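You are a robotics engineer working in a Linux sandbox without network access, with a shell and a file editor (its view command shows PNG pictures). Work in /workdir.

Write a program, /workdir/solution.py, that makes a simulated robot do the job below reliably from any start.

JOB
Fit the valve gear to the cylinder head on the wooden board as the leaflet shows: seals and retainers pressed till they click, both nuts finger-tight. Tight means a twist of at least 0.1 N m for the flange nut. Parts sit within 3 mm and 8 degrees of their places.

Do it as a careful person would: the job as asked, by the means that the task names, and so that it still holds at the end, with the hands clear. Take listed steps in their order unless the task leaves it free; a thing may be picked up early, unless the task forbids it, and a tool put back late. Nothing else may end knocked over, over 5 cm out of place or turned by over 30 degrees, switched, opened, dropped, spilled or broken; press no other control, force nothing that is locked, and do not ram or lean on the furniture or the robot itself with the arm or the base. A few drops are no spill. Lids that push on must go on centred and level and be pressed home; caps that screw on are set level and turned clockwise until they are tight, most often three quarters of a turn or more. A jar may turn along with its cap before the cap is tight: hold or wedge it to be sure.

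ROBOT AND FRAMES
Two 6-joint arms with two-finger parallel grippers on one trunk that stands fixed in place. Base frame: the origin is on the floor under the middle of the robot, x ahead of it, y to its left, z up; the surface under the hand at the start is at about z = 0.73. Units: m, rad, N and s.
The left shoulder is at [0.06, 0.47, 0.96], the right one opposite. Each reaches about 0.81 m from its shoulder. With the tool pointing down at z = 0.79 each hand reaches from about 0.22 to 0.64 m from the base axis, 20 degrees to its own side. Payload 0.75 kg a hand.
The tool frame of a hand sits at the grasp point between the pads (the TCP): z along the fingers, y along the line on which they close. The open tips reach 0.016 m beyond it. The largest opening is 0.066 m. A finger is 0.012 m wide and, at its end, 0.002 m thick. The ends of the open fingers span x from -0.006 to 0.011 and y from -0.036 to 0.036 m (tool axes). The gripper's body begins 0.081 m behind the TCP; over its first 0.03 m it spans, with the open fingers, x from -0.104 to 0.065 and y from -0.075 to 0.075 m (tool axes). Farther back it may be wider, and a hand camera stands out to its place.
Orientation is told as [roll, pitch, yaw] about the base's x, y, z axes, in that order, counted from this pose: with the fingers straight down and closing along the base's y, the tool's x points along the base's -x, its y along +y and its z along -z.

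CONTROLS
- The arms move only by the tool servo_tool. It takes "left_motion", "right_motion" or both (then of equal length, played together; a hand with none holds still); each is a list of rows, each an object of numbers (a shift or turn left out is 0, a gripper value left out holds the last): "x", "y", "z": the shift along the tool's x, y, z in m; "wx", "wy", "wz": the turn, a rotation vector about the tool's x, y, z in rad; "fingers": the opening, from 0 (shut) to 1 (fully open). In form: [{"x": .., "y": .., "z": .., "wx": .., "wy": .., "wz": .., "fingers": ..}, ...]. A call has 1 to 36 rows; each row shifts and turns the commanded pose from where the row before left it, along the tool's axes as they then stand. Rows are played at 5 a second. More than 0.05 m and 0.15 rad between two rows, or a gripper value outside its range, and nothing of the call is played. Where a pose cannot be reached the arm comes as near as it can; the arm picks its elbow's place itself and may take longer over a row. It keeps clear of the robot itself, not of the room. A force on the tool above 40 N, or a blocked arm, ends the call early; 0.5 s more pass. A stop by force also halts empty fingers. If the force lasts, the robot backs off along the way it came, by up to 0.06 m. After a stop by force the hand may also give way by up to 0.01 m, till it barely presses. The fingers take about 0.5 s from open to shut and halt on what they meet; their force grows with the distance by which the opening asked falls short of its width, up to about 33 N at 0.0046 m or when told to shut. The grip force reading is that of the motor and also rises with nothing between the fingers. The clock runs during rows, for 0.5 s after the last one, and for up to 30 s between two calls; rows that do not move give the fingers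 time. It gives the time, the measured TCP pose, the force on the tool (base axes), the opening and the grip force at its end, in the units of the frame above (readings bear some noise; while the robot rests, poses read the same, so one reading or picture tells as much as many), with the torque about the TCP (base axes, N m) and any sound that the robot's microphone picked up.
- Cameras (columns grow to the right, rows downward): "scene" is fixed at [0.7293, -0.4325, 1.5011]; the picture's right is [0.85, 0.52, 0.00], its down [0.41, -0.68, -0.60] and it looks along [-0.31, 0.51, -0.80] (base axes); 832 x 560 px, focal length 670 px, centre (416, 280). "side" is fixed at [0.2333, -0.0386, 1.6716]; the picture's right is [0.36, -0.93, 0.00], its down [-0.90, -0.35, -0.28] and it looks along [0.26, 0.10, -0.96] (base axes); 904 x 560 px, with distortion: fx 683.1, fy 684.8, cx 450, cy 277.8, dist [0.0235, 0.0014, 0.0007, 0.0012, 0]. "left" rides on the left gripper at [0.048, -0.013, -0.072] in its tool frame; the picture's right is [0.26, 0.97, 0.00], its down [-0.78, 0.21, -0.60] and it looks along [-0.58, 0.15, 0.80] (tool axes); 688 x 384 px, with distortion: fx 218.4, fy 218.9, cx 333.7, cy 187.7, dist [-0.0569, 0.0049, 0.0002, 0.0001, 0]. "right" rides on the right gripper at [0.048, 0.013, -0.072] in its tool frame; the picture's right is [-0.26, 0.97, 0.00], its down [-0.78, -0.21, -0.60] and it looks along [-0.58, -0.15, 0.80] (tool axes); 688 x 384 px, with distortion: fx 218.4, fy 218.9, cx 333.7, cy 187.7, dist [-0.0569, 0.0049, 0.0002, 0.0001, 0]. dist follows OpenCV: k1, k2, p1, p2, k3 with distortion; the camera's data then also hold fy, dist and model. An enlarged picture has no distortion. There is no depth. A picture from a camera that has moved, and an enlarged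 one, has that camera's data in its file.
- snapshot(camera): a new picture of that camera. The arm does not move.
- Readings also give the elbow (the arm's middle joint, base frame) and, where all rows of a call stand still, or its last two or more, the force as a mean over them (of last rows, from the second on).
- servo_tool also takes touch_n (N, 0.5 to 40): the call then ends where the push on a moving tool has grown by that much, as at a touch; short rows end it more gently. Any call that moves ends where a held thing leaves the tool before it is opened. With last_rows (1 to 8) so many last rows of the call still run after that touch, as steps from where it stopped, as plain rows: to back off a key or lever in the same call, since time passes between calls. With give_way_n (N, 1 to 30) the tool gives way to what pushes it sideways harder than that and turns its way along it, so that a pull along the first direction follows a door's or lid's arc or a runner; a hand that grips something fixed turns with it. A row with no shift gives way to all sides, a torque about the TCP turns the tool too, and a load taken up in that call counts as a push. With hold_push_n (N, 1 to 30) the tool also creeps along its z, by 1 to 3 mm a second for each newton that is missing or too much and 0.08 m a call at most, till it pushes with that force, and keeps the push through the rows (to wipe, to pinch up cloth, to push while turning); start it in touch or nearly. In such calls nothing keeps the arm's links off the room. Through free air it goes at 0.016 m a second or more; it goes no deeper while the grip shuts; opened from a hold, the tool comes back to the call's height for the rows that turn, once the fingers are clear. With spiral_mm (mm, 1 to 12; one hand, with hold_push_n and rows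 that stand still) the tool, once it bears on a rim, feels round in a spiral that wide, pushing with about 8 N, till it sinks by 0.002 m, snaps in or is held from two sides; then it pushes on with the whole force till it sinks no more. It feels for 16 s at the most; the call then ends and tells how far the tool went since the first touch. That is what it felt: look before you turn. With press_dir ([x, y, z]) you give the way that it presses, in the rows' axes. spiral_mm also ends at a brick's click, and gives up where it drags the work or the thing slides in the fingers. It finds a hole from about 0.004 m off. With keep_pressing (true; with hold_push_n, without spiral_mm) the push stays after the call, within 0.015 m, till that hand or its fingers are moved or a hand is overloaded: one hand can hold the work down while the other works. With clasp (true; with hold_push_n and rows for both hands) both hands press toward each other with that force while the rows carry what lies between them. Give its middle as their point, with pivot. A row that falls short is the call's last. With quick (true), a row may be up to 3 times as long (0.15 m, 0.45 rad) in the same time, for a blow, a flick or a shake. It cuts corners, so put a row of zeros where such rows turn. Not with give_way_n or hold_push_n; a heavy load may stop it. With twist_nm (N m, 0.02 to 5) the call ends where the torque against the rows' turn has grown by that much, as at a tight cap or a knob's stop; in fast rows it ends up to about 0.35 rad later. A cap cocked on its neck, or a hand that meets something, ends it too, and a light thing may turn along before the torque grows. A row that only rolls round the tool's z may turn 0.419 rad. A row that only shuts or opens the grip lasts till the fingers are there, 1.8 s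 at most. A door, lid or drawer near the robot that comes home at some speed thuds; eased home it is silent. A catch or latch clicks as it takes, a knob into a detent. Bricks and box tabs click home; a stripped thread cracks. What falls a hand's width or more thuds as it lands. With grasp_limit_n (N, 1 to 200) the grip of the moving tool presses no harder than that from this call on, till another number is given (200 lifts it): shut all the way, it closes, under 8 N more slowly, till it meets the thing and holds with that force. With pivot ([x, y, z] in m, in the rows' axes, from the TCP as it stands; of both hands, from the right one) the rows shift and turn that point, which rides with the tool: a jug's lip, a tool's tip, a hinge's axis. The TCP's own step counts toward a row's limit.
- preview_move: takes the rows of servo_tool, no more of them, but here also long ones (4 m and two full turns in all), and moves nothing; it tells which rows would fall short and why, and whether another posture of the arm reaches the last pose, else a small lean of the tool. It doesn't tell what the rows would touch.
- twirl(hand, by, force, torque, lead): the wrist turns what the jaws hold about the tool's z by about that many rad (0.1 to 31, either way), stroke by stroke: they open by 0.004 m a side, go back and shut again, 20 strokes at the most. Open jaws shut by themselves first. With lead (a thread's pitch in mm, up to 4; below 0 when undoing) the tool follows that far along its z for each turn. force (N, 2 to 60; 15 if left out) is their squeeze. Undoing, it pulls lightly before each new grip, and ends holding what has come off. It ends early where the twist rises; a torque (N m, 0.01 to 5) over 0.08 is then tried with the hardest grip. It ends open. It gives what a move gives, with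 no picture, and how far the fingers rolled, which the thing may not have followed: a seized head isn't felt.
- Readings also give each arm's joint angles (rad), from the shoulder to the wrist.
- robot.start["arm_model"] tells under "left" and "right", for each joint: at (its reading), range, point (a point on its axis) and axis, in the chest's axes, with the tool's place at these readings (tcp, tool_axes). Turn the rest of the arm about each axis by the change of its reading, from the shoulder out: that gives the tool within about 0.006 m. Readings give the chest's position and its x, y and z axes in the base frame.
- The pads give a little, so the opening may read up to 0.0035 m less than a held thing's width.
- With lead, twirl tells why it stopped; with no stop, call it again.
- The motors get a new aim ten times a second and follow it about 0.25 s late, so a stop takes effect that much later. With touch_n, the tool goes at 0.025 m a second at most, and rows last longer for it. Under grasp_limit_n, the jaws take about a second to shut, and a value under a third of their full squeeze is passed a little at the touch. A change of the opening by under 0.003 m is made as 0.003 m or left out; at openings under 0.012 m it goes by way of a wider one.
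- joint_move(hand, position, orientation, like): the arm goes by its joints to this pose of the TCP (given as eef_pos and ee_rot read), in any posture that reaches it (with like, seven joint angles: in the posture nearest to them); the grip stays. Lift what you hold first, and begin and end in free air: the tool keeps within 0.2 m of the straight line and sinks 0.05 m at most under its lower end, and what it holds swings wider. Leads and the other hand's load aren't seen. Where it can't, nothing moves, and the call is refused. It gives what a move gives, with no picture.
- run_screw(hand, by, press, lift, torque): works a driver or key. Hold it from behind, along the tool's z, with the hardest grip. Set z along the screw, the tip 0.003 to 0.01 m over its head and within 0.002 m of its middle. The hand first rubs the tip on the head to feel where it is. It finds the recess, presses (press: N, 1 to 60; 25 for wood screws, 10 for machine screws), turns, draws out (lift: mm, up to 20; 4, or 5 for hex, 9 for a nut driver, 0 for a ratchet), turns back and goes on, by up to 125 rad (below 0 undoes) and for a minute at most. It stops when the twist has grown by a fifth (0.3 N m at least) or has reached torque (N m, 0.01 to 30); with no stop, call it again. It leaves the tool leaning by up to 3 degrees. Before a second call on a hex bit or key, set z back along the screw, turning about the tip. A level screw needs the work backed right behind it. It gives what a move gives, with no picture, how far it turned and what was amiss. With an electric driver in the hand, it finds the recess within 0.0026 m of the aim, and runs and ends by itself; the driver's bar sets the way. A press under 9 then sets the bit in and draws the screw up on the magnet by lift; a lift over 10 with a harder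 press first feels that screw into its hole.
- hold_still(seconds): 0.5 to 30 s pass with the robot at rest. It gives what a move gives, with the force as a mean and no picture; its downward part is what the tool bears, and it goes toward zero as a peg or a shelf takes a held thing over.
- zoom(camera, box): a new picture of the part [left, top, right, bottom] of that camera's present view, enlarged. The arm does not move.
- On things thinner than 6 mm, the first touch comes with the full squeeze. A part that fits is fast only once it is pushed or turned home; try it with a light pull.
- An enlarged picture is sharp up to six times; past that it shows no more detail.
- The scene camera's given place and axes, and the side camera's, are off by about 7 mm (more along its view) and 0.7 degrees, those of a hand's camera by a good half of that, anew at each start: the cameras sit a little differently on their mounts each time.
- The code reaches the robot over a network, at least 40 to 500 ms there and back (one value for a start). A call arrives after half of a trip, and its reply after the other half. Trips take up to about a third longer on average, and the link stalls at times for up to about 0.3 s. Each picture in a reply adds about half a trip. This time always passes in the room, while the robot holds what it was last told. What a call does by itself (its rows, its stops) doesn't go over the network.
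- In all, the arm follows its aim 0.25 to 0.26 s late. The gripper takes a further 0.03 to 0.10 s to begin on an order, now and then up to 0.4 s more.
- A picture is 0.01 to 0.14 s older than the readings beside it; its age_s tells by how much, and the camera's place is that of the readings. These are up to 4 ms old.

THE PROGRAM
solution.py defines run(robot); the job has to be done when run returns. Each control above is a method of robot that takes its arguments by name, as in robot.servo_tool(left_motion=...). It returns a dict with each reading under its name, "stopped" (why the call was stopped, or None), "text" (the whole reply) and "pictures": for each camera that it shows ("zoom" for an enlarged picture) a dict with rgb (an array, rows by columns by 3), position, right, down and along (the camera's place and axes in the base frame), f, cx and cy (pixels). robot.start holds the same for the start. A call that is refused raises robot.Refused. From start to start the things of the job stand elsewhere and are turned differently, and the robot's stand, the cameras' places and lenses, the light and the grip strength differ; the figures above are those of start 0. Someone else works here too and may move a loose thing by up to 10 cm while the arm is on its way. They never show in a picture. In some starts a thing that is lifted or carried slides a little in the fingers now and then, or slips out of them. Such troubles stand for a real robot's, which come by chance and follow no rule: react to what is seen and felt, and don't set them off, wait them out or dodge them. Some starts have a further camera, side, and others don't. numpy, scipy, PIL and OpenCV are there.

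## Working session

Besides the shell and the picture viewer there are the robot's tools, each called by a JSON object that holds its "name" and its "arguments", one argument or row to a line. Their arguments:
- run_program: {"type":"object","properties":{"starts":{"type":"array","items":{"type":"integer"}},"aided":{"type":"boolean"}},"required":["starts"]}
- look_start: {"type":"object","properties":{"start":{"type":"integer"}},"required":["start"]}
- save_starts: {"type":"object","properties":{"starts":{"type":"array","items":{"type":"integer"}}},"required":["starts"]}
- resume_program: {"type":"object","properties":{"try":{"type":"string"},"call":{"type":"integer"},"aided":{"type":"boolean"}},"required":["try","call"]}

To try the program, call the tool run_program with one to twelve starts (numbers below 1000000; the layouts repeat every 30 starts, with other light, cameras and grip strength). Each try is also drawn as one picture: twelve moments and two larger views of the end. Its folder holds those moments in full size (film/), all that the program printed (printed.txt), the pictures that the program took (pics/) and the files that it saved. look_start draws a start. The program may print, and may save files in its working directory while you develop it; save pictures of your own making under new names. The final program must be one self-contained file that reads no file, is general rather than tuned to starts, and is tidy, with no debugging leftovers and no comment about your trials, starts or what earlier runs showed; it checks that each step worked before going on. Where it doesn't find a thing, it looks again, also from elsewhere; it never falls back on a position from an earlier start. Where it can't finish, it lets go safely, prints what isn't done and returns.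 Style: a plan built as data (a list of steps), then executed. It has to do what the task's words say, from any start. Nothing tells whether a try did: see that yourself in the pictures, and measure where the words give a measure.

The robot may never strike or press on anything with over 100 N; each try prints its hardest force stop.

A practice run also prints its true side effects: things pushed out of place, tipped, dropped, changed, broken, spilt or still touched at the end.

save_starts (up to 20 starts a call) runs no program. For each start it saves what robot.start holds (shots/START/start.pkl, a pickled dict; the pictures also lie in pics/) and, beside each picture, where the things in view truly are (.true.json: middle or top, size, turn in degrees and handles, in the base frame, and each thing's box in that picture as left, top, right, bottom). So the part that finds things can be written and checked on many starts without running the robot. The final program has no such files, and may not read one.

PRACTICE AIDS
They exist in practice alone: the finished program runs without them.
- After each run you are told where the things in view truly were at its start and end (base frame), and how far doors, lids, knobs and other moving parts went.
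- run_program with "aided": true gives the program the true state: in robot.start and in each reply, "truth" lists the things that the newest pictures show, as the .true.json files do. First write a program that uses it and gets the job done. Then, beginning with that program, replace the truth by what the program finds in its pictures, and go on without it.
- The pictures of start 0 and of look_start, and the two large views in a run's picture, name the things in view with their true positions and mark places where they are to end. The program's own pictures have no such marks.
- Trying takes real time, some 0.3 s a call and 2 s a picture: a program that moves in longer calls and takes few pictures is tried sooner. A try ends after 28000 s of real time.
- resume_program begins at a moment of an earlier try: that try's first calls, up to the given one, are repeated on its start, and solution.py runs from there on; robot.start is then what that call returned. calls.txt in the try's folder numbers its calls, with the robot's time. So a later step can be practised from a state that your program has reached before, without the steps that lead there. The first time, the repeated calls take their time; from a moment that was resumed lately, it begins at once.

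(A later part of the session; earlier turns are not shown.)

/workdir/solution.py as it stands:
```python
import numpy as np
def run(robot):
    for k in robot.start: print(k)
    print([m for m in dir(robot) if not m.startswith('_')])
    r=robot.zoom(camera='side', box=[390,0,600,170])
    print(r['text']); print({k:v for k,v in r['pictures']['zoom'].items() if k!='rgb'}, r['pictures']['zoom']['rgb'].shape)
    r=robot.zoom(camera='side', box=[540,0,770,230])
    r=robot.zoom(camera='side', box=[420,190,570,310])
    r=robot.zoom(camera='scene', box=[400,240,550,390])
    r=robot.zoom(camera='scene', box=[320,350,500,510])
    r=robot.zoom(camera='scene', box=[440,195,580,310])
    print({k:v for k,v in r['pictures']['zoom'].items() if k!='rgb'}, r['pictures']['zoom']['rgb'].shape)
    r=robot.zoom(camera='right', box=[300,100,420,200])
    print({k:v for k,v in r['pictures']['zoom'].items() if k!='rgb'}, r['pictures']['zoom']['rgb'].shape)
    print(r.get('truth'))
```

View /workdir/runs/003_start0/pics/001_zoom.png

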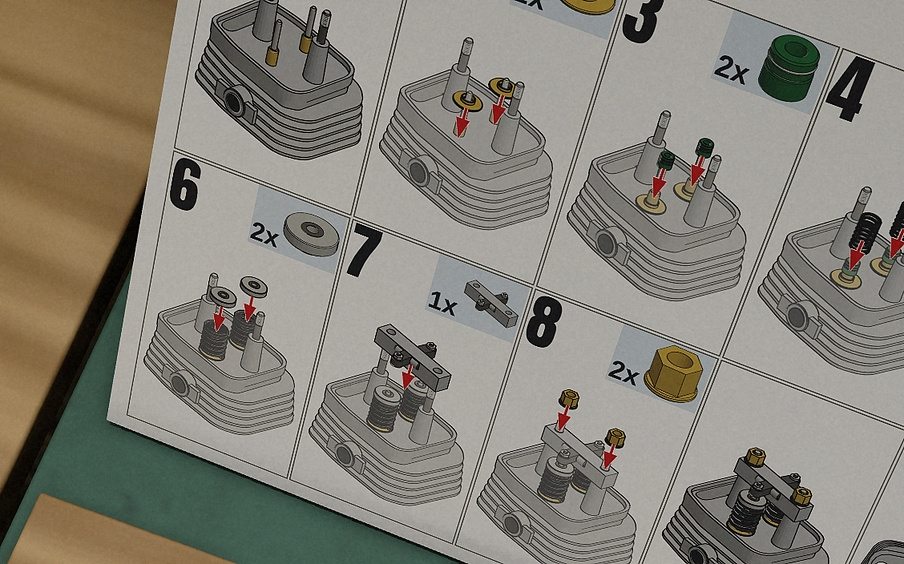

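View /workdir/runs/003_start0/pics/002_zoom.png

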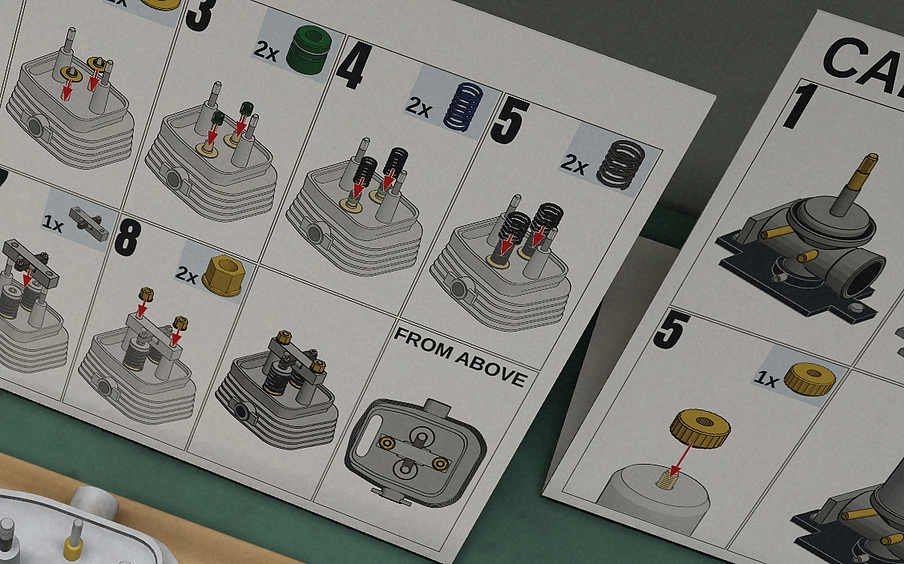

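View /workdir/runs/003_start0/pics/003_zoom.png

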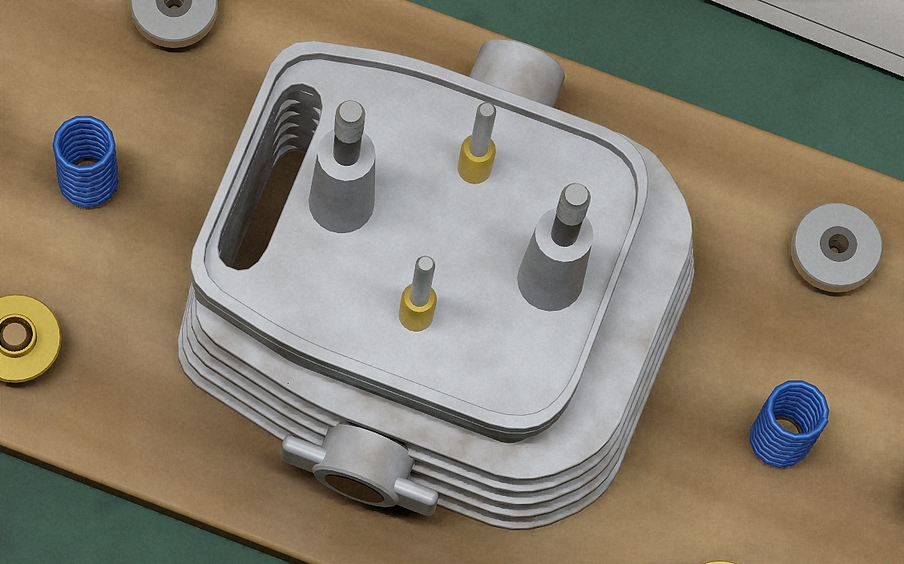

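View /workdir/runs/003_start0/pics/004_zoom.png

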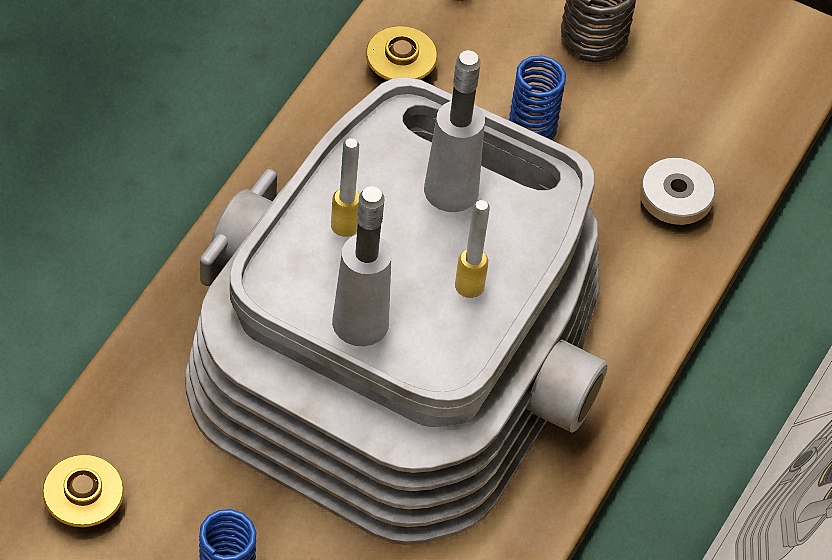

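View /workdir/runs/003_start0/pics/005_zoom.png

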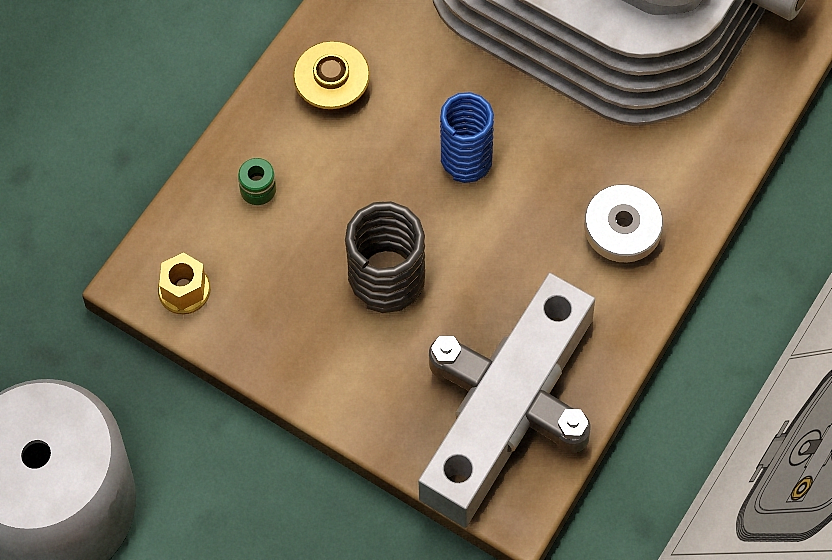

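View /workdir/runs/004_start1/pics/000_scene.png

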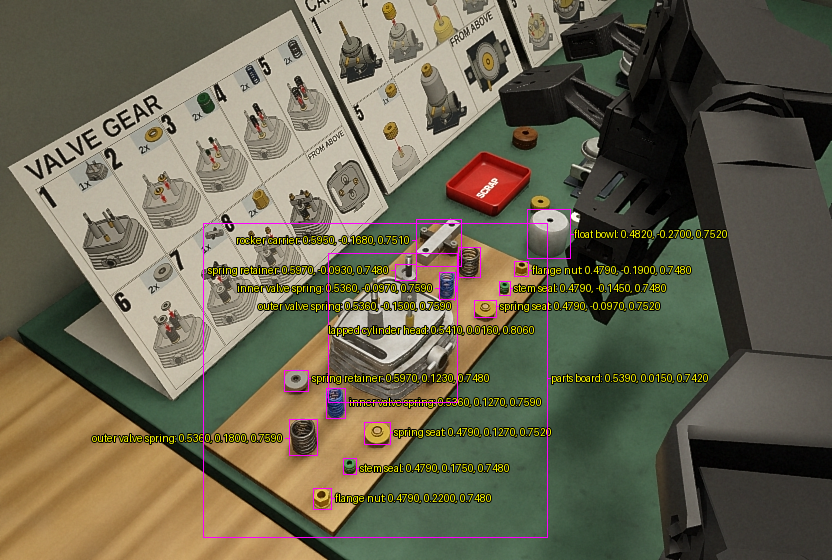

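```bash
cd /workdir; mkdir -p dev; cat > dev/base.py <<'E'
import numpy as np, cv2, pickle, time
from scipy.spatial.transform import Rotation as Rot
np.set_printoptions(precision=4, suppress=True, linewidth=200)
R0=np.diag([-1.,1,-1])
def rv(v): return Rot.from_rotvec(v).as_matrix()
def logR(R): return Rot.from_matrix(R).as_rotvec()
def rpy(a): return Rot.from_euler('xyz',a).as_matrix()@R0
def tool(az,tilt,roll=0): return rv([0,0,az])@rv([0,-tilt,0])@R0@rv([0,0,roll])
class Kin:
    J=[0,1,3,4,5,6]
    def __init__(s,start,hand):
        m=start['arm_model'][hand]
        s.at=np.array(m['at'])[s.J]; s.rng=np.array(m['range'])[s.J]
        s.pt=np.array(m['point'])[s.J]+start['chest position']; s.ax=np.array(m['axis'])[s.J]
        s.ax/=np.linalg.norm(s.ax,axis=1)[:,None]
        s.p=np.array(m['tcp'])+start['chest position']
        u,_,v=np.linalg.svd(np.array(m['tool_axes']).T); s.R=u@v
    def fk(s,q,jac=False):
        R=np.eye(3);t=np.zeros(3);A=[];P=[]
        for a,c,d in zip(s.ax,s.pt,q-s.at):
            A.append(R@a);P.append(R@c+t)
            r=cv2.Rodrigues(a*d)[0]; t=t+R@(c-r@c); R=R@r
        p=R@s.p+t
        if jac:
            A=np.array(A);return p,R@s.R,np.vstack([np.cross(A,p-np.array(P)).T,A.T])
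        return p,R@s.R
    def ik(s,p,R,q):
        q=q.copy()
        for i in range(100):
            a,B,J=s.fk(q,True); e=np.r_[p-a,logR(R@B.T)]
            if np.abs(e).max()<1e-7: break
            d=np.linalg.solve(J.T@J+1e-6*np.eye(6),J.T@e); d*=min(1,0.3/np.abs(d).max())
            q=np.clip(q+d,s.rng[:,0],s.rng[:,1])
        return q,np.linalg.norm(e[:3])
E
python3 -c "
import sys; sys.path.insert(0,'dev')
from base import *
s=pickle.load(open('shots/0/start.pkl','rb'))
for h,sg in(('left',1),('right',-1)):
  k=Kin(s,h)
  for name,p in dict(stemN=[.515,.016,.83],stemF=[.567,.016,.83],stemFhi=[.567,.016,.89],stud=[.54,.016+sg*.033,.88],ret=[.597,.015+sg*.108,.76],seat=[.479,.015+sg*.112,.76],car=[.595,-.168,.76]).items():
    p=np.array(p); az=np.arctan2(p[1]-sg*.47,p[0]-.06)
    for t in (10,15,20,25,30,35,40):
        q,e=k.ik(p,tool(az,np.radians(t)),k.at)
        if e<1e-4: print(h,name,t,round(np.degrees(az)),q)
"

```

```text
left stemN 15 -45 [ 0.7844  1.0781  0.5808 -0.0001  1.2217 -0.0006]
left stemN 20 -45 [ 0.7844  0.971   0.8092 -0.0001  1.0131 -0.0005]
left stemN 25 -45 [ 0.7845  0.8999  0.9711 -0.0002  0.8351 -0.0005]
left stemN 30 -45 [ 0.7845  0.8476  1.1014 -0.0003  0.6699 -0.0004]
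left stemN 35 -45 [ 0.7845  0.8088  1.211  -0.0004  0.5117 -0.0003]
left stemN 40 -45 [ 0.7845  0.7813  1.3049 -0.0006  0.3582 -0.0001]
left stemF 25 -42 [ 0.7305  1.1357  0.5061 -0.0002  1.0643 -0.0005]
left stemF 30 -42 [ 0.7305  1.0251  0.7528 -0.0002  0.841  -0.0005]
left stemF 35 -42 [ 0.7305  0.9598  0.914  -0.0003  0.6577 -0.0004]
left stemF 40 -42 [ 0.7305  0.9158  1.0387 -0.0004  0.4898 -0.0003]
left stemFhi 30 -42 [ 0.7305  0.9722  0.6543 -0.0002  0.9923 -0.0005]
left stemFhi 35 -42 [ 0.7305  0.8879  0.8481 -0.0002  0.7956 -0.0005]
left stemFhi 40 -42 [ 0.7305  0.8319  0.991  -0.0003  0.6214 -0.0004]
left stud 15 -41 [ 0.7202  1.0231  0.5222 -0.0001  1.3353 -0.0005]
left stud 20 -41 [ 0.7202  0.9006  0.7766 -0.0001  1.1161 -0.0005]
left stud 25 -41 [ 0.7202  0.8217  0.9487 -0.0002  0.9356 -0.0005]
left stud 30 -41 [ 0.7202  0.7631  1.0863 -0.0002  0.7694 -0.0004]
left stud 35 -41 [ 0.7202  0.7184  1.2023 -0.0003  0.6108 -0.0004]
left stud 40 -41 [ 0.7202  0.6851  1.3023 -0.0005  0.4569 -0.0002]
left ret 15 -33 [ 0.5739  1.1453  0.6836 -0.0001  1.0518 -0.0005]
left ret 20 -33 [ 0.5739  1.0607  0.8737 -0.0002  0.8589 -0.0005]
left ret 25 -33 [ 0.5739  1.0023  1.0173 -0.0003  0.6865 -0.0004]
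left ret 30 -33 [ 0.5739  0.9602  1.1345 -0.0004  0.5241 -0.0003]
left ret 35 -33 [ 0.5739  0.9307  1.2329 -0.0006  0.3679 -0.0001]
left ret 40 -33 [ 0.5739  0.9121  1.3161 -0.001   0.2161  0.0004]
left seat 10 -39 [ 0.6862  0.8082  1.3544 -0.0001  0.8053 -0.0005]
left seat 15 -39 [ 0.6862  0.7674  1.4531 -0.0002  0.6601 -0.0004]
left seat 20 -39 [ 0.6862  0.7346  1.5431 -0.0003  0.5156 -0.0003]
left seat 25 -39 [ 0.6862  0.7098  1.625  -0.0005  0.3713 -0.0001]
left seat 30 -39 [ 0.6862  0.6929  1.6992 -0.0009  0.2267  0.0003]
left seat 35 -39 [ 0.6862  0.6841  1.7657 -0.0027  0.0818  0.0021]
left seat 40 -39 [ 0.6862  0.6835  1.8243  0.0038 -0.0635 -0.0044]
right stemN 20 47 [ 0.8182  1.1429  0.4694  0.0001  1.1811 -0.001 ]
right stemN 25 47 [ 0.8182  1.0175  0.7404  0.0001  0.9482 -0.001 ]
right stemN 30 47 [ 0.8182  0.9445  0.9117  0.0002  0.7626 -0.001 ]
right stemN 35 47 [ 0.8182  0.8938  1.0444  0.0002  0.5934 -0.0011]
right stemN 40 47 [ 0.8182  0.8582  1.1532  0.0003  0.4329 -0.0012]
right stemF 35 44 [ 0.7641  1.081   0.6735  0.0002  0.777  -0.001 ]
right stemF 40 44 [ 0.7641  1.0137  0.844   0.0002  0.5866 -0.0011]
right stemFhi 35 44 [ 0.7641  1.0301  0.5727  0.0002  0.9288 -0.001 ]
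right stemFhi 40 44 [ 0.7641  0.9399  0.7839  0.0002  0.7205 -0.0011]
right stud 20 43 [ 0.7563  1.0747  0.438   0.0001  1.2807 -0.001 ]
right stud 25 43 [ 0.7563  0.9365  0.73    0.0001  1.0397 -0.001 ]
right stud 30 43 [ 0.7563  0.8573  0.9088  0.0002  0.8528 -0.001 ]
right stud 35 43 [ 0.7563  0.8011  1.0474  0.0002  0.6831 -0.0011]
right stud 40 43 [ 0.7563  0.7602  1.1619  0.0003  0.5222 -0.0012]
right ret 20 35 [ 0.612   1.154   0.6839  0.0001  0.9555 -0.001 ]
right ret 25 35 [ 0.6119  1.0752  0.8678  0.0002  0.7631 -0.001 ]
right ret 30 35 [ 0.6119  1.0223  1.0058  0.0002  0.5907 -0.0011]
right ret 35 35 [ 0.6119  0.9859  1.1172  0.0003  0.4285 -0.0012]
right ret 40 35 [ 0.6119  0.9621  1.2093  0.0005  0.2729 -0.0014]
right seat 10 42 [ 0.7272  0.868   1.2327  0.0001  0.8672 -0.001 ]
right seat 15 42 [ 0.7272  0.8223  1.3408  0.0001  0.7176 -0.001 ]
right seat 20 42 [ 0.7272  0.7855  1.4379  0.0002  0.57   -0.0011]
right seat 25 42 [ 0.7272  0.7572  1.5254  0.0002  0.4235 -0.0012]
right seat 30 42 [ 0.7272  0.7373  1.604   0.0004  0.2776 -0.0014]
right seat 35 42 [ 0.7272  0.7256  1.6741  0.001   0.1319 -0.002 ]
right seat 40 42 [ 0.7272  0.7223  1.7357 -0.011  -0.0136  0.01  ]
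right car 10 29 [ 0.5137  1.0882  0.786   0.0001  1.0937 -0.001 ]
right car 15 29 [ 0.5137  1.0112  0.9555  0.0001  0.9139 -0.001 ]
right car 20 29 [ 0.5137  0.9541  1.0913  0.0001  0.748  -0.0011]
right car 25 29 [ 0.5137  0.9107  1.2059  0.0002  0.5895 -0.0011]
right car 30 29 [ 0.5137  0.8787  1.3046  0.0003  0.4355 -0.0012]
right car 35 29 [ 0.5137  0.8568  1.3901  0.0005  0.2847 -0.0014]
right car 40 29 [ 0.5137  0.8442  1.4638  0.0011  0.1363 -0.0021]
```

```bash
cd /workdir; cat > dev/arm0.py <<'E'
class Arm:
    def __init__(s,robot,hand):
        s.robot=robot; s.h=hand; s.k=Kin(robot.start,hand); s.read(robot.start); s.cp,s.cR=s.p.copy(),s.R.copy(); s.log=[]
    def read(s,r):
        h=s.h; s.r=r; s.p=np.array(r[h+'_eef_pos']); s.R=rpy(r[h+'_ee_rot']); s.q=np.array(r[h+'_joint angles'])[Kin.J]
        s.F=np.array(r[h+'_contact_force']); s.w=r[h+'_grip_width']
    def rows(s,p,R,v=0.02,w=0.1):
        d=p-s.cp; a=logR(R@s.cR.T); n=int(max(1,np.ceil(np.linalg.norm(d)/v),np.ceil(np.linalg.norm(a)/w)))
        out=[]
        for i in range(n):
            t=s.cR.T@d/n; u=s.cR.T@a/n
            out.append(dict(zip(('x','y','z','wx','wy','wz'),map(float,np.r_[t,u]))))
            s.cR=rv(a/n)@s.cR
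        s.cp=p.copy(); return out
    def go(s,p,R,v=0.02,still=2,fingers=None,**kw):
        rows=s.rows(np.array(p,float),R,v)+[{'x':0.0}]*still
        if fingers is not None: rows[0]=dict(rows[0],fingers=fingers)
        r=s.robot.servo_tool(**{s.h+'_motion':rows},**kw); s.read(r)
        qc=s.k.ik(s.cp,s.cR,s.q)[0]
        print(s.h,'t',r['t'],'cmd',s.cp,'err mm',(s.p-s.cp)*1e3,'rot',np.degrees(logR(s.R@s.cR.T)).round(2),'dq mrad',((s.q-qc)*1e3).round(1),'F',s.F,r['stopped'])
        return r
E
cat > dev/e1.py <<'E'
def run(robot):
    L=Arm(robot,'left'); Rr=Arm(robot,'right')
    Rl=tool(np.radians(-40),np.radians(30))
    r=L.go([.46,.11,.92],Rl)
    print(r['text']); print(list(r['pictures']))
    for i in range(3): L.go(L.cp,Rl)
    p0=L.cp.copy()
    for ax in range(3):
        e=np.eye(3)[ax]
        print('axis',ax)
        for d in (2,4,6,8,12,16,14,12,10,8,4,0,-4,0):
            L.go(p0+e*d*1e-3,Rl,still=1)
    Rr.go([.44,-.11,.92],tool(np.radians(45),np.radians(30)))
    for c in ('left','right','scene','side'): robot.snapshot(camera=c)
E
cat dev/base.py dev/arm0.py dev/e1.py > solution.py
```

```text
(no output)
```

{"name": "run_program", "arguments": {
  "starts": [0]
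}}

```text
start 0: the program ran to its end; ended at 56 s after 51 calls; force stops 0; side effects: none; picture: runs/005_start0/film.png
truly, at the start (base frame, m): spring seat middle [0.479, 0.127, 0.752], turned -90.0 degrees; inner valve spring middle [0.536, 0.127, 0.759], turned -90.0 degrees; outer valve spring middle [0.536, 0.18, 0.759], turned -90.0 degrees; spring seat middle [0.479, -0.097, 0.752], turned -90.0 degrees; inner valve spring middle [0.536, -0.097, 0.759], turned -90.0 degrees; outer valve spring middle [0.536, -0.15, 0.759], turned -90.0 degrees; rocker carrier middle [0.595, -0.168, 0.751], turned -90.0 degrees; stem seal middle [0.479, 0.175, 0.748], turned -90.0 degrees; spring retainer middle [0.597, 0.123, 0.748], turned -90.0 degrees; flange nut middle [0.479, 0.22, 0.748], turned -90.0 degrees; stem seal middle [0.479, -0.145, 0.748], turned -90.0 degrees; spring retainer middle [0.597, -0.093, 0.748], turned -90.0 degrees; flange nut middle [0.479, -0.19, 0.748], turned -90.0 degrees; float bowl middle [0.482, -0.27, 0.752], turned -90.0 degrees; lapped cylinder head middle [0.541, 0.016, 0.806], turned -90.0 degrees; jet baffle middle [0.467, -0.34, 0.735], turned -90.0 degrees
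truly, at the end (base frame, m): spring seat middle [0.479, 0.127, 0.752], turned -90.0 degrees; inner valve spring middle [0.536, 0.127, 0.759], turned -90.0 degrees; outer valve spring middle [0.536, 0.18, 0.759], turned -90.0 degrees; spring seat middle [0.479, -0.097, 0.752], turned -90.0 degrees; inner valve spring middle [0.536, -0.097, 0.759], turned -90.0 degrees; outer valve spring middle [0.536, -0.15, 0.759], turned -90.0 degrees; rocker carrier middle [0.595, -0.168, 0.751], turned -90.0 degrees; stem seal middle [0.479, 0.175, 0.748], turned -90.0 degrees; spring retainer middle [0.597, 0.123, 0.748], turned -90.0 degrees; flange nut middle [0.479, 0.22, 0.748], turned -90.0 degrees; stem seal middle [0.479, -0.145, 0.748], turned -90.0 degrees; spring retainer middle [0.597, -0.093, 0.748], turned -90.0 degrees; flange nut middle [0.479, -0.19, 0.748], turned -90.0 degrees; lapped cylinder head middle [0.541, 0.016, 0.806], turned -90.0 degrees; parts board middle [0.539, 0.015, 0.742], turned -90.0 degrees; float bowl middle [0.482, -0.27, 0.752], turned -90.0 degrees
.106 0.92 ] err mm [-0.6  1.8  3.5] rot [-0.24 -0.05 -0.08] dq mrad [ -3.6 -11.7   7.4   9.2  -0.5 -10.3] F [-7.6  9.4 -0.6] None
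left t 36.6 cmd [0.46 0.11 0.92] err mm [-0.4 -2.1  3.4] rot [-0.2  -0.09 -0.28] dq mrad [ 3.1 -1.5 -5.7  5.8  4.7 -3.2] F [ 1.1 -2.1  2.9] None
axis 2
left t 37.6 cmd [0.46  0.11  0.922] err mm [-0.3 -1.8  1.2] rot [-0.2  -0.09 -0.28] dq mrad [ 3.1  1.2 -2.8  5.5 -1.  -4.9] F [-1.1 -1.5  0.9] None
left t 38.7 cmd [0.46  0.11  0.924] err mm [-1.2 -1.2 -1.4] rot [ 0.06  0.22 -0.28] dq mrad [ 1.1  3.9  0.2  5.2  0.4 -4.5] F [-2.7  1.9 -1.1] None
left t 39.8 cmd [0.46  0.11  0.926] err mm [-1.8 -0.3 -3.7] rot [ 0.28  0.41 -0.14] dq mrad [ 1.1  6.5  3.3  4.9 -0.3 -4.2] F [-5.   5.1 -3.5] None
left t 40.8 cmd [0.46  0.11  0.928] err mm [-2.   0.  -5.7] rot [ 0.35  0.5  -0.14] dq mrad [ 1.1  9.1  4.4  4.7 -3.  -3.8] F [-2.6  2.7 -3.5] None
left t 41.9 cmd [0.46  0.11  0.932] err mm [-2.   0.3 -9. ] rot [ 0.57  0.84 -0.16] dq mrad [ 1.1 14.3  5.7  4.1 -2.5 -3.2] F [-4.   3.6 -4.6] None
left t 43.0 cmd [0.46  0.11  0.936] err mm [ -2.5   0.7 -12.2] rot [ 0.76  1.06 -0.16] dq mrad [ 1.1 17.3  9.2  4.6 -3.  -4.5] F [-2.8  2.8 -5.6] None
left t 44.0 cmd [0.46  0.11  0.934] err mm [-2.3  0.6 -9.8] rot [ 0.68  0.97 -0.16] dq mrad [ 1.1 14.8  3.9  4.9  2.8 -4.8] F [ 0.9 -2.3 -2.1] None
left t 45.1 cmd [0.46  0.11  0.932] err mm [-1.5  0.1 -7.2] rot [ 0.57  0.84 -0.16] dq mrad [ 1.1 12.3  0.7  5.1  4.5 -5.2] F [ 2.3 -2.8 -0.4] None
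left t 46.2 cmd [0.46 0.11 0.93] err mm [-1.1 -0.3 -4.8] rot [ 0.43  0.66 -0.16] dq mrad [ 1.1  9.7 -2.5  5.4  7.2 -5.5] F [ 0.2 -1.1 -0.5] None
left t 47.2 cmd [0.46  0.11  0.928] err mm [-0.4 -1.  -2.1] rot [ 0.24  0.44 -0.16] dq mrad [ 1.1  7.1 -5.6  5.7  6.  -5.8] F [ 4.  -2.9  1. ] None
left t 48.3 cmd [0.46  0.11  0.924] err mm [ 0.2 -1.6  1.6] rot [-0.17  0.11 -0.22] dq mrad [ 1.1  1.9 -6.8  6.2  5.4 -6.5] F [ 5.4 -4.9  3. ] None
left t 49.4 cmd [0.46 0.11 0.92] err mm [-0.4 -1.4  3. ] rot [-0.17  0.03 -0.19] dq mrad [ 1.1 -3.5 -3.7  6.8  4.7 -7.2] F [ 3.6 -2.9  4. ] None
left t 50.5 cmd [0.46  0.11  0.916] err mm [ 0.1 -1.9  6.9] rot [-0.5  -0.28 -0.22] dq mrad [ 1.1 -9.1 -6.5  7.4  7.  -7.9] F [ 0.6 -1.8  3.3] None
left t 51.5 cmd [0.46 0.11 0.92] err mm [-0.6 -1.   2.4] rot [-0.28 -0.02 -0.22] dq mrad [ 1.1 -3.5 -0.7  6.8 -1.3 -7.2] F [-0.7  1.3  0.7] None
right t 54.6 cmd [ 0.44 -0.11  0.92] err mm [-0.1  1.   8.3] rot [ 0.55 -0.69  0.03] dq mrad [  2.2 -15.   -1.6  -4.   -0.7   3.7] F [0.4 2.9 5.3] None
```

```bash
cd /workdir; d=$(ls -d runs/* | tail -1); cat $d/printed.txt; ls $d/pics | grep png
```

```text
left t 2.9 cmd [0.46 0.11 0.92] err mm [-0.1 -2.5  8.3] rot [-0.5  -0.36 -0.19] dq mrad [  3.1 -10.5  -8.7   5.8   7.7  -5.2] F [ 1.1 -1.8  5.2] None
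t: 2.9
left_eef_pos: [0.4599, 0.1075, 0.9283]
left_ee_rot: [-0.003, -0.534, -0.7]
left_contact_force: [1.1, -1.8, 5.2]
left_mean force: [1.17, -1.64, 4.67]
left_ft_torque: [0.26, 0.14, 0.01]
left_grip_width: 0.066
left_grip_force: 0.0
left_joint angles: [0.744, 0.365, 0.0, 1.613, -0.031, 0.63, 0.061]
left_elbow: [0.1802, 0.3599, 1.2191]
right_eef_pos: [0.3596, -0.2124, 1.045]
right_ee_rot: [-0.007, 0.011, 0.002]
right_contact_force: [-0.7, -0.9, -0.6]
right_mean force: [-0.71, -0.79, -0.94]
right_ft_torque: [0.09, -0.02, 0.02]
right_grip_width: 0.066
right_grip_force: 0.1
right_joint angles: [0.709, 0.129, 0.0, 1.457, 0.002, 1.567, 0.707]
right_elbow: [0.134, -0.4061, 1.25]
left joints allow a turn about the tool's z of: [3.142, -2.967]
chest position: [0.0, 0.0001, 0.9599]
chest axes: [[1.0, 0.0, 0.0], [0.0, 1.0, 0.0], [0.0, 0.0, 1.0]]
[]
left t 4.2 cmd [0.46 0.11 0.92] err mm [-0.2 -2.3  7.8] rot [-0.5  -0.36 -0.19] dq mrad [  3.1 -10.5  -7.7   5.8   7.7  -5.2] F [ 0.  -0.8  4.5] None
left t 5.4 cmd [0.46 0.11 0.92] err mm [-0.2 -2.1  7.6] rot [-0.42 -0.27 -0.19] dq mrad [  1.1 -10.5  -7.7   5.8   7.7  -5.2] F [ 0.  -0.9  3.4] None
left t 6.7 cmd [0.46 0.11 0.92] err mm [-0.2 -1.9  7.2] rot [-0.42 -0.27 -0.19] dq mrad [ 1.1 -8.5 -5.7  5.8  7.7 -5.2] F [-0.2 -0.8  4. ] None
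axis 0
left t 7.7 cmd [0.462 0.11  0.92 ] err mm [-1.6 -1.   5.6] rot [-0.28 -0.17 -0.22] dq mrad [  2.2 -12.    1.4   4.    5.1  -3.3] F [-4.4  2.3  2.3] None
left t 8.8 cmd [0.464 0.11  0.92 ] err mm [-2.5 -0.3  2.8] rot [-0.13  0.   -0.28] dq mrad [ 2.2 -9.4  5.6  5.3  2.5 -5.4] F [-8.7  7.3 -0.2] None
left t 9.8 cmd [0.466 0.11  0.92 ] err mm [-1.8 -0.6  3.3] rot [-0.2  -0.09 -0.28] dq mrad [ 1.2 -8.9  3.9  5.6 -0.2 -6.5] F [-10.2   8.2  -1.1] None
left t 10.9 cmd [0.468 0.11  0.92 ] err mm [-1.9 -0.3  2.6] rot [-0.2  -0.09 -0.28] dq mrad [ 1.2 -9.5  7.2  5.  -0.9 -6.8] F [-9.4  7.6 -1.1] None
left t 12.0 cmd [0.472 0.11  0.92 ] err mm [-1.9 -0.9  2.9] rot [-0.24 -0.05 -0.19] dq mrad [ 3.2 -8.6  5.   4.8  0.5 -2.3] F [-9.6  8.4 -1.3] None
left t 13.1 cmd [0.476 0.11  0.92 ] err mm [-2.5 -0.8  2.9] rot [-0.24 -0.05 -0.19] dq mrad [  2.1 -10.8   6.    5.8  -0.2  -4.2] F [-9.3  7.5 -0.5] None
left t 14.1 cmd [0.474 0.11  0.92 ] err mm [-0.2 -0.9  2.5] rot [-0.32  0.01 -0.14] dq mrad [-0.9 -4.2 -3.5  8.3  2.7 -6.7] F [-4.3  3.4  0.6] None
left t 15.2 cmd [0.472 0.11  0.92 ] err mm [ 0.4 -0.8  1.4] rot [-0.17  0.19 -0.08] dq mrad [-1.8  0.4 -7.   8.8  5.5 -6.3] F [ 5.7 -4.   2.4] None
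left t 16.2 cmd [0.47 0.11 0.92] err mm [ 1.  -0.7 -0.8] rot [-0.06  0.32 -0.02] dq mrad [-2.8  5.  -7.4  9.4  5.3 -7. ] F [ 6.7 -4.3  1.9] None
left t 17.3 cmd [0.468 0.11  0.92 ] err mm [ 0.3 -0.5 -3.7] rot [ 0.24  0.59 -0.11] dq mrad [-0.8  9.5 -5.8  7.   8.1 -6.8] F [ 7.4 -6.5  1.9] None
left t 18.4 cmd [0.464 0.11  0.92 ] err mm [-0.1  0.7 -9.3] rot [ 0.57  0.99 -0.11] dq mrad [-3.8 18.6 -3.4  8.3  2.5 -9.4] F [ 9.8 -8.1 -0.5] None
left t 19.4 cmd [0.46 0.11 0.92] err mm [ -0.7   1.1 -13.5] rot [ 0.94  1.28 -0.05] dq mrad [-2.9 25.5 -1.7  8.8  2.7 -8.2] F [11.7 -8.7 -1.3] None
left t 20.5 cmd [0.456 0.11  0.92 ] err mm [  0.    0.8 -13.6] rot [ 0.9   1.23 -0.11] dq mrad [ -3.1  27.3  -3.9   9.4   2.8 -10.3] F [10.4 -9.3 -2.4] None
left t 21.6 cmd [0.46 0.11 0.92] err mm [ -3.4   0.  -11.9] rot [ 0.83  1.14 -0.22] dq mrad [ 4.1 17.5  6.3  3.8 -1.3 -1.2] F [-3.3  3.1 -4.7] None
axis 1
left t 22.6 cmd [0.46  0.112 0.92 ] err mm [ -2.2  -1.  -11.4] rot [ 0.76  1.06 -0.22] dq mrad [ 2.5 21.5 -0.2  4.   1.3 -3.1] F [ 4.9 -5.1 -3.4] None
left t 23.7 cmd [0.46  0.114 0.92 ] err mm [ -1.6  -1.7 -11.2] rot [ 0.76  1.06 -0.22] dq mrad [ 3.9 25.6 -6.7  3.2  3.8 -3.9] F [ 8.4 -8.9 -2.5] None
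left t 24.8 cmd [0.46  0.116 0.92 ] err mm [ -1.6  -1.9 -12.7] rot [ 0.87  1.19 -0.28] dq mrad [ 4.3 27.6 -7.1  4.4  6.3 -1.7] F [10.1 -9.6 -2.6] None
left t 25.9 cmd [0.46  0.118 0.92 ] err mm [ -0.6  -1.4 -13.1] rot [ 0.98  1.24 -0.25] dq mrad [ 2.7 29.5 -8.4  6.5  7.7 -5.4] F [ 10.7 -10.6  -1.2] None
left t 27.0 cmd [0.46  0.122 0.92 ] err mm [ -1.   -1.2 -12.1] rot [ 0.87  1.19 -0.16] dq mrad [ 2.6 27.4 -7.   5.6  6.5 -4.6] F [ 9.1 -9.9 -1.1] None
left t 28.1 cmd [0.46  0.126 0.92 ] err mm [ -1.   -2.  -12.1] rot [ 0.83  1.29 -0.33] dq mrad [  2.7  30.2 -10.3   6.5   8.2  -4.5] F [  9.8 -10.   -1.6] None
left t 29.1 cmd [0.46  0.124 0.92 ] err mm [ -1.    0.  -11.9] rot [ 0.87  1.26 -0.19] dq mrad [ -0.8  24.3  -4.2   9.6   5.9 -10.1] F [ 5.7 -4.5 -2.7] None
left t 30.2 cmd [0.46  0.122 0.92 ] err mm [ -1.2   1.8 -11.6] rot [ 0.75  1.21 -0.05] dq mrad [ -3.4  20.4   2.   10.6   3.5 -10.6] F [ 4.7 -2.1 -3. ] None
left t 31.2 cmd [0.46 0.12 0.92] err mm [ -1.9   2.  -10.8] rot [ 0.68  1.12 -0.05] dq mrad [-2.8 16.5  6.3 10.6  1.1 -9. ] F [-2.1  3.  -4.5] None
left t 32.3 cmd [0.46  0.118 0.92 ] err mm [-1.5  2.6 -8.8] rot [0.61 0.96 0.04] dq mrad [ -4.3  12.5   7.6   9.5   0.7 -10.4] F [-3.4  3.2 -4.2] None
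left t 33.4 cmd [0.46  0.114 0.92 ] err mm [-1.   1.9 -4.1] rot [ 0.28  0.56 -0.08] dq mrad [ -4.1   2.6   6.3  10.2   0.8 -10.9] F [-5.7  6.  -2.5] None
left t 34.4 cmd [0.46 0.11 0.92] err mm [-1.   2.1 -0.3] rot [-0.02  0.29 -0.11] dq mrad [ -3.9  -3.5   8.3   8.8   0.7 -10.2] F [-6.4  7.7 -2.1] None
left t 35.5 cmd [0.46  0.106 0.92 ] err mm [-0.6  1.8  3.5] rot [-0.24 -0.05 -0.08] dq mrad [ -3.6 -11.7   7.4   9.2  -0.5 -10.3] F [-7.6  9.4 -0.6] None
left t 36.6 cmd [0.46 0.11 0.92] err mm [-0.4 -2.1  3.4] rot [-0.2  -0.09 -0.28] dq mrad [ 3.1 -1.5 -5.7  5.8  4.7 -3.2] F [ 1.1 -2.1  2.9] None
axis 2
left t 37.6 cmd [0.46  0.11  0.922] err mm [-0.3 -1.8  1.2] rot [-0.2  -0.09 -0.28] dq mrad [ 3.1  1.2 -2.8  5.5 -1.  -4.9] F [-1.1 -1.5  0.9] None
left t 38.7 cmd [0.46  0.11  0.924] err mm [-1.2 -1.2 -1.4] rot [ 0.06  0.22 -0.28] dq mrad [ 1.1  3.9  0.2  5.2  0.4 -4.5] F [-2.7  1.9 -1.1] None
left t 39.8 cmd [0.46  0.11  0.926] err mm [-1.8 -0.3 -3.7] rot [ 0.28  0.41 -0.14] dq mrad [ 1.1  6.5  3.3  4.9 -0.3 -4.2] F [-5.   5.1 -3.5] None
left t 40.8 cmd [0.46  0.11  0.928] err mm [-2.   0.  -5.7] rot [ 0.35  0.5  -0.14] dq mrad [ 1.1  9.1  4.4  4.7 -3.  -3.8] F [-2.6  2.7 -3.5] None
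left t 41.9 cmd [0.46  0.11  0.932] err mm [-2.   0.3 -9. ] rot [ 0.57  0.84 -0.16] dq mrad [ 1.1 14.3  5.7  4.1 -2.5 -3.2] F [-4.   3.6 -4.6] None
left t 43.0 cmd [0.46  0.11  0.936] err mm [ -2.5   0.7 -12.2] rot [ 0.76  1.06 -0.16] dq mrad [ 1.1 17.3  9.2  4.6 -3.  -4.5] F [-2.8  2.8 -5.6] None
left t 44.0 cmd [0.46  0.11  0.934] err mm [-2.3  0.6 -9.8] rot [ 0.68  0.97 -0.16] dq mrad [ 1.1 14.8  3.9  4.9  2.8 -4.8] F [ 0.9 -2.3 -2.1] None
left t 45.1 cmd [0.46  0.11  0.932] err mm [-1.5  0.1 -7.2] rot [ 0.57  0.84 -0.16] dq mrad [ 1.1 12.3  0.7  5.1  4.5 -5.2] F [ 2.3 -2.8 -0.4] None
left t 46.2 cmd [0.46 0.11 0.93] err mm [-1.1 -0.3 -4.8] rot [ 0.43  0.66 -0.16] dq mrad [ 1.1  9.7 -2.5  5.4  7.2 -5.5] F [ 0.2 -1.1 -0.5] None
left t 47.2 cmd [0.46  0.11  0.928] err mm [-0.4 -1.  -2.1] rot [ 0.24  0.44 -0.16] dq mrad [ 1.1  7.1 -5.6  5.7  6.  -5.8] F [ 4.  -2.9  1. ] None
left t 48.3 cmd [0.46  0.11  0.924] err mm [ 0.2 -1.6  1.6] rot [-0.17  0.11 -0.22] dq mrad [ 1.1  1.9 -6.8  6.2  5.4 -6.5] F [ 5.4 -4.9  3. ] None
left t 49.4 cmd [0.46 0.11 0.92] err mm [-0.4 -1.4  3. ] rot [-0.17  0.03 -0.19] dq mrad [ 1.1 -3.5 -3.7  6.8  4.7 -7.2] F [ 3.6 -2.9  4. ] None
left t 50.5 cmd [0.46  0.11  0.916] err mm [ 0.1 -1.9  6.9] rot [-0.5  -0.28 -0.22] dq mrad [ 1.1 -9.1 -6.5  7.4  7.  -7.9] F [ 0.6 -1.8  3.3] None
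left t 51.5 cmd [0.46 0.11 0.92] err mm [-0.6 -1.   2.4] rot [-0.28 -0.02 -0.22] dq mrad [ 1.1 -3.5 -0.7  6.8 -1.3 -7.2] F [-0.7  1.3  0.7] None
right t 54.6 cmd [ 0.44 -0.11  0.92] err mm [-0.1  1.   8.3] rot [ 0.55 -0.69  0.03] dq mrad [  2.2 -15.   -1.6  -4.   -0.7   3.7] F [0.4 2.9 5.3] None
000_left.png
000_right.png
000_scene.png
000_side.png
058_left.png
059_right.png
060_scene.png
061_side.png
```

View /workdir/runs/005_start0/pics/058_left.png

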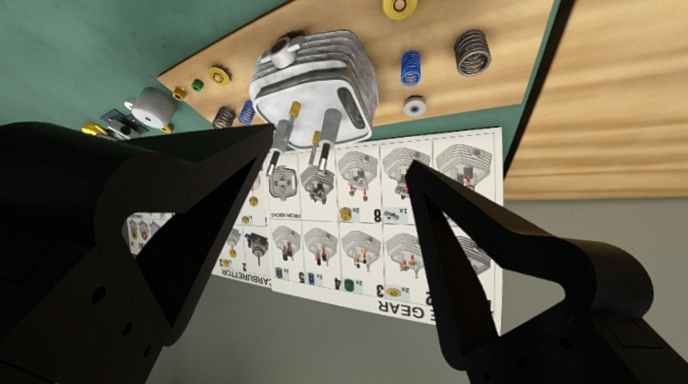

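View /workdir/runs/005_start0/pics/060_scene.png

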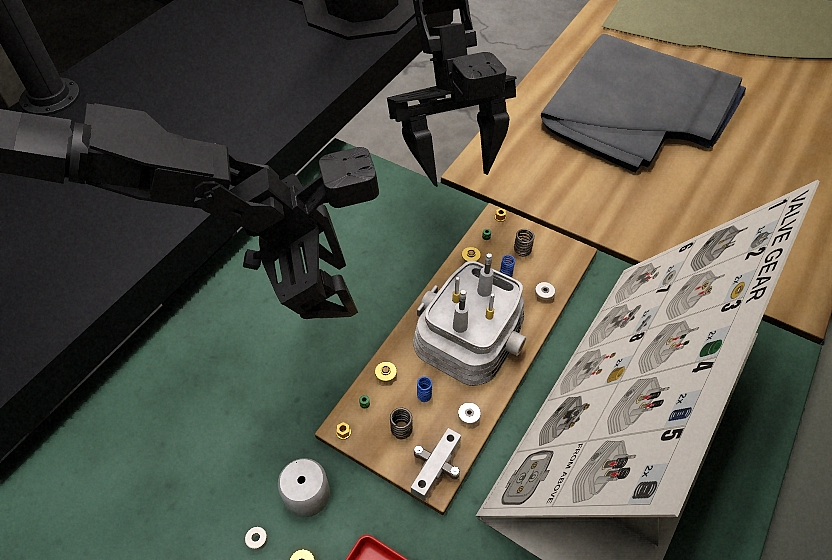

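View /workdir/runs/005_start0/pics/061_side.png

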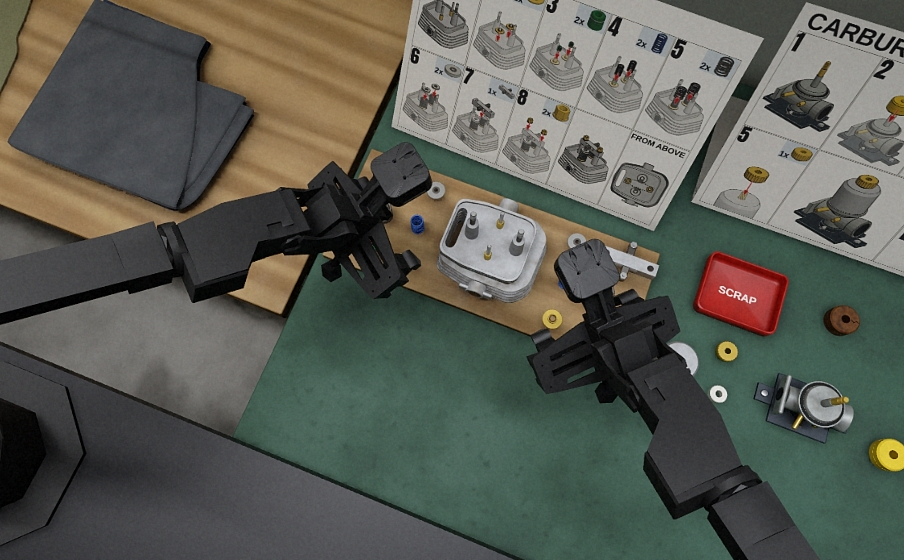

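```bash
cd /workdir; cat > dev/e2.py <<'E'
def proj(c,P):
    d=np.atleast_2d(P)-c['position']; x=d@c['right']/(d@c['along']); y=d@c['down']/(d@c['along'])
    if 'dist' in c:
        k=c['dist']; r=x*x+y*y; s=1+k[0]*r+k[1]*r*r; x,y=x*s,y*s
    return np.c_[c['cx']+c['f']*x,c['cy']+c.get('fy',c['f'])*y]
def zm(robot,r,cam,P,half):
    c=r['pictures'][cam]; u=proj(c,P)[0]; h,w=c['rgb'].shape[:2]; a=half*w/h
    u=np.clip(u,[a,half],[w-a,h-half])
    return robot.zoom(camera=cam,box=[int(u[0]-a),int(u[1]-half),int(u[0]+a),int(u[1]+half)])
def run(robot):
    import builtins
    L=Arm(robot,'left'); Rr=Arm(robot,'right'); S=robot.start
    L.go([.3,.25,1.0],tool(-.6,0.1))
    y=-S['pictures']['scene']['along']; z=S['pictures']['scene']['right']
    R=np.c_[np.cross(y,z),y,z]; u,_,v=np.linalg.svd(R); R=u@v
    P=S['pictures']['scene']['position']-y*0.6+z*0.05
    Rr.go(P,R)
    zm(robot,S,'scene',P-z*.05,90)
    Rr.go(P,R@rv([0,0,np.pi/2]))
    zm(robot,S,'scene',P-z*.05,90)
    Rr.go(P,R@rv([0,0,np.pi/2]),fingers=0.2,still=5)
    zm(robot,S,'scene',P-z*.02,55)
    robot.zoom(camera='right',box=[250,100,440,206])
    Rr.go(P,R,fingers=0,still=5)
    zm(robot,S,'scene',P-z*.02,55)
    robot.zoom(camera='right',box=[250,100,440,206])
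    Rr.go([.40,-.2,.98],tool(.7,.5),fingers=1)
    H=np.array([.541,.016,.83])
    for A,sg in((Rr,-1),(L,1)):
        for az,d,zz,t in ((45,.03,.92,30),(15,.03,.91,40),(70,.035,.91,40),(45,0.0,.97,25)):
            a=-sg*np.radians(az); A.go(H*[1,1,0]-d*np.array([np.cos(a),np.sin(a),0])+[0,0,zz],tool(a,np.radians(t)))
            r=robot.snapshot(camera=A.h); zm(robot,r,A.h,H,85)
        A.go([.40,-.2*-sg,.98],tool(-sg*.7,.5))
E
sed -i "s/        print(s.h,'t'.*/        s.log.append((r['t'],s.cp.copy(),s.cR.copy(),s.p,s.R,s.q,s.F))/" dev/arm0.py
cat dev/base.py dev/arm0.py dev/e2.py > solution.py; python3 - <<'E'
import json,numpy as np
def cam(f): return {k:np.array(v) for k,v in json.load(open(f)).items()}
a=cam('runs/003_start0/pics/003_zoom.json');b=cam('runs/003_start0/pics/004_zoom.json')
def ray(c,u): d=c['along']+c['right']*(u[0]-c['cx'])/c['f']+c['down']*(u[1]-c['cy'])/c['f']; return d/np.linalg.norm(d)
def tri(u,v):
    A=np.zeros((3,3));B=np.zeros(3)
    for c,w in((a,u),(b,v)):
        d=ray(c,w);M=np.eye(3)-np.outer(d,d);A+=M;B+=M@c['position']
    return np.linalg.solve(A,B).round(4)
for n,u,v in [('stemN',(425,263),(351,144)),('stemF',(486,108),(482,205)),('studL',(350,110),(468,57)),('studR',(575,192),(372,193)),('gN',(418,316),(346,224)),('gF',(476,168),(471,285)),('gNtop',(420,300),(347,200)),('gFtop',(478,151),(474,260)),('pedL',(346,155),(461,121)),('pedR',(564,235),(366,254)),('ret',(838,243),(624,218)),('retL',(174,4),(678,185))]: print(n,tri(u,v))
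E
```

```text
stemN [0.5141 0.018  0.8419]
stemF [0.5625 0.0181 0.8422]
studL [0.5382 0.0499 0.8691]
studR [ 0.5379 -0.0139  0.8691]
gN [0.5143 0.0178 0.7962]
gF [0.5627 0.0179 0.7958]
gNtop [0.5142 0.0178 0.8104]
gFtop [0.5623 0.0182 0.8102]
pedL [0.5385 0.0501 0.8348]
pedR [ 0.5378 -0.0142  0.8358]
ret [ 0.5793 -0.0516  0.9105]
retL [0.5968 0.1265 0.7499]
```

{"name": "run_program", "arguments": {
  "starts": [0]
}}

```text
start 0: the program ran to its end; ended at 60 s after 38 calls; force stops 0; side effects: none; picture: runs/006_start0/film.png
truly, at the start (base frame, m): spring seat middle [0.479, 0.127, 0.752], turned -90.0 degrees; inner valve spring middle [0.536, 0.127, 0.759], turned -90.0 degrees; outer valve spring middle [0.536, 0.18, 0.759], turned -90.0 degrees; spring seat middle [0.479, -0.097, 0.752], turned -90.0 degrees; inner valve spring middle [0.536, -0.097, 0.759], turned -90.0 degrees; outer valve spring middle [0.536, -0.15, 0.759], turned -90.0 degrees; rocker carrier middle [0.595, -0.168, 0.751], turned -90.0 degrees; stem seal middle [0.479, 0.175, 0.748], turned -90.0 degrees; spring retainer middle [0.597, 0.123, 0.748], turned -90.0 degrees; flange nut middle [0.479, 0.22, 0.748], turned -90.0 degrees; stem seal middle [0.479, -0.145, 0.748], turned -90.0 degrees; spring retainer middle [0.597, -0.093, 0.748], turned -90.0 degrees; flange nut middle [0.479, -0.19, 0.748], turned -90.0 degrees; float bowl middle [0.482, -0.27, 0.752], turned -90.0 degrees; lapped cylinder head middle [0.541, 0.016, 0.806], turned -90.0 degrees; jet baffle middle [0.467, -0.34, 0.735], turned -90.0 degrees
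truly, at the end (base frame, m): spring seat middle [0.479, 0.127, 0.752], turned -90.0 degrees; inner valve spring middle [0.536, 0.127, 0.759], turned -90.0 degrees; outer valve spring middle [0.536, 0.18, 0.759], turned -90.0 degrees; spring seat middle [0.479, -0.097, 0.752], turned -90.0 degrees; inner valve spring middle [0.536, -0.097, 0.759], turned -90.0 degrees; outer valve spring middle [0.536, -0.15, 0.759], turned -90.0 degrees; rocker carrier middle [0.595, -0.168, 0.751], turned -90.0 degrees; stem seal middle [0.479, 0.175, 0.748], turned -90.0 degrees; spring retainer middle [0.597, 0.123, 0.748], turned -90.0 degrees; flange nut middle [0.479, 0.22, 0.748], turned -90.0 degrees; stem seal middle [0.479, -0.145, 0.748], turned -90.0 degrees; spring retainer middle [0.597, -0.093, 0.748], turned -90.0 degrees; flange nut middle [0.479, -0.19, 0.748], turned -90.0 degrees; float bowl middle [0.482, -0.27, 0.752], turned -90.0 degrees; jet baffle middle [0.467, -0.34, 0.735], turned -90.0 degrees; bowl nut middle [0.527, -0.335, 0.737], turned -90.0 degrees
```

```bash
cd /workdir; d=$(ls -d runs/* | tail -1); echo $d; ls $d/pics | grep png | tr '\n' ' '
```

```text
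runs/006_start0
000_left.png 000_right.png 000_scene.png 000_side.png 004_zoom.png 006_zoom.png 009_zoom.png 010_zoom.png 013_zoom.png 014_zoom.png 018_right.png 019_zoom.png 022_right.png 023_zoom.png 025_right.png 026_zoom.png 029_right.png 030_zoom.png 034_left.png 035_zoom.png 037_left.png 038_zoom.png 041_left.png 042_zoom.png 044_left.png 045_zoom.png 
```

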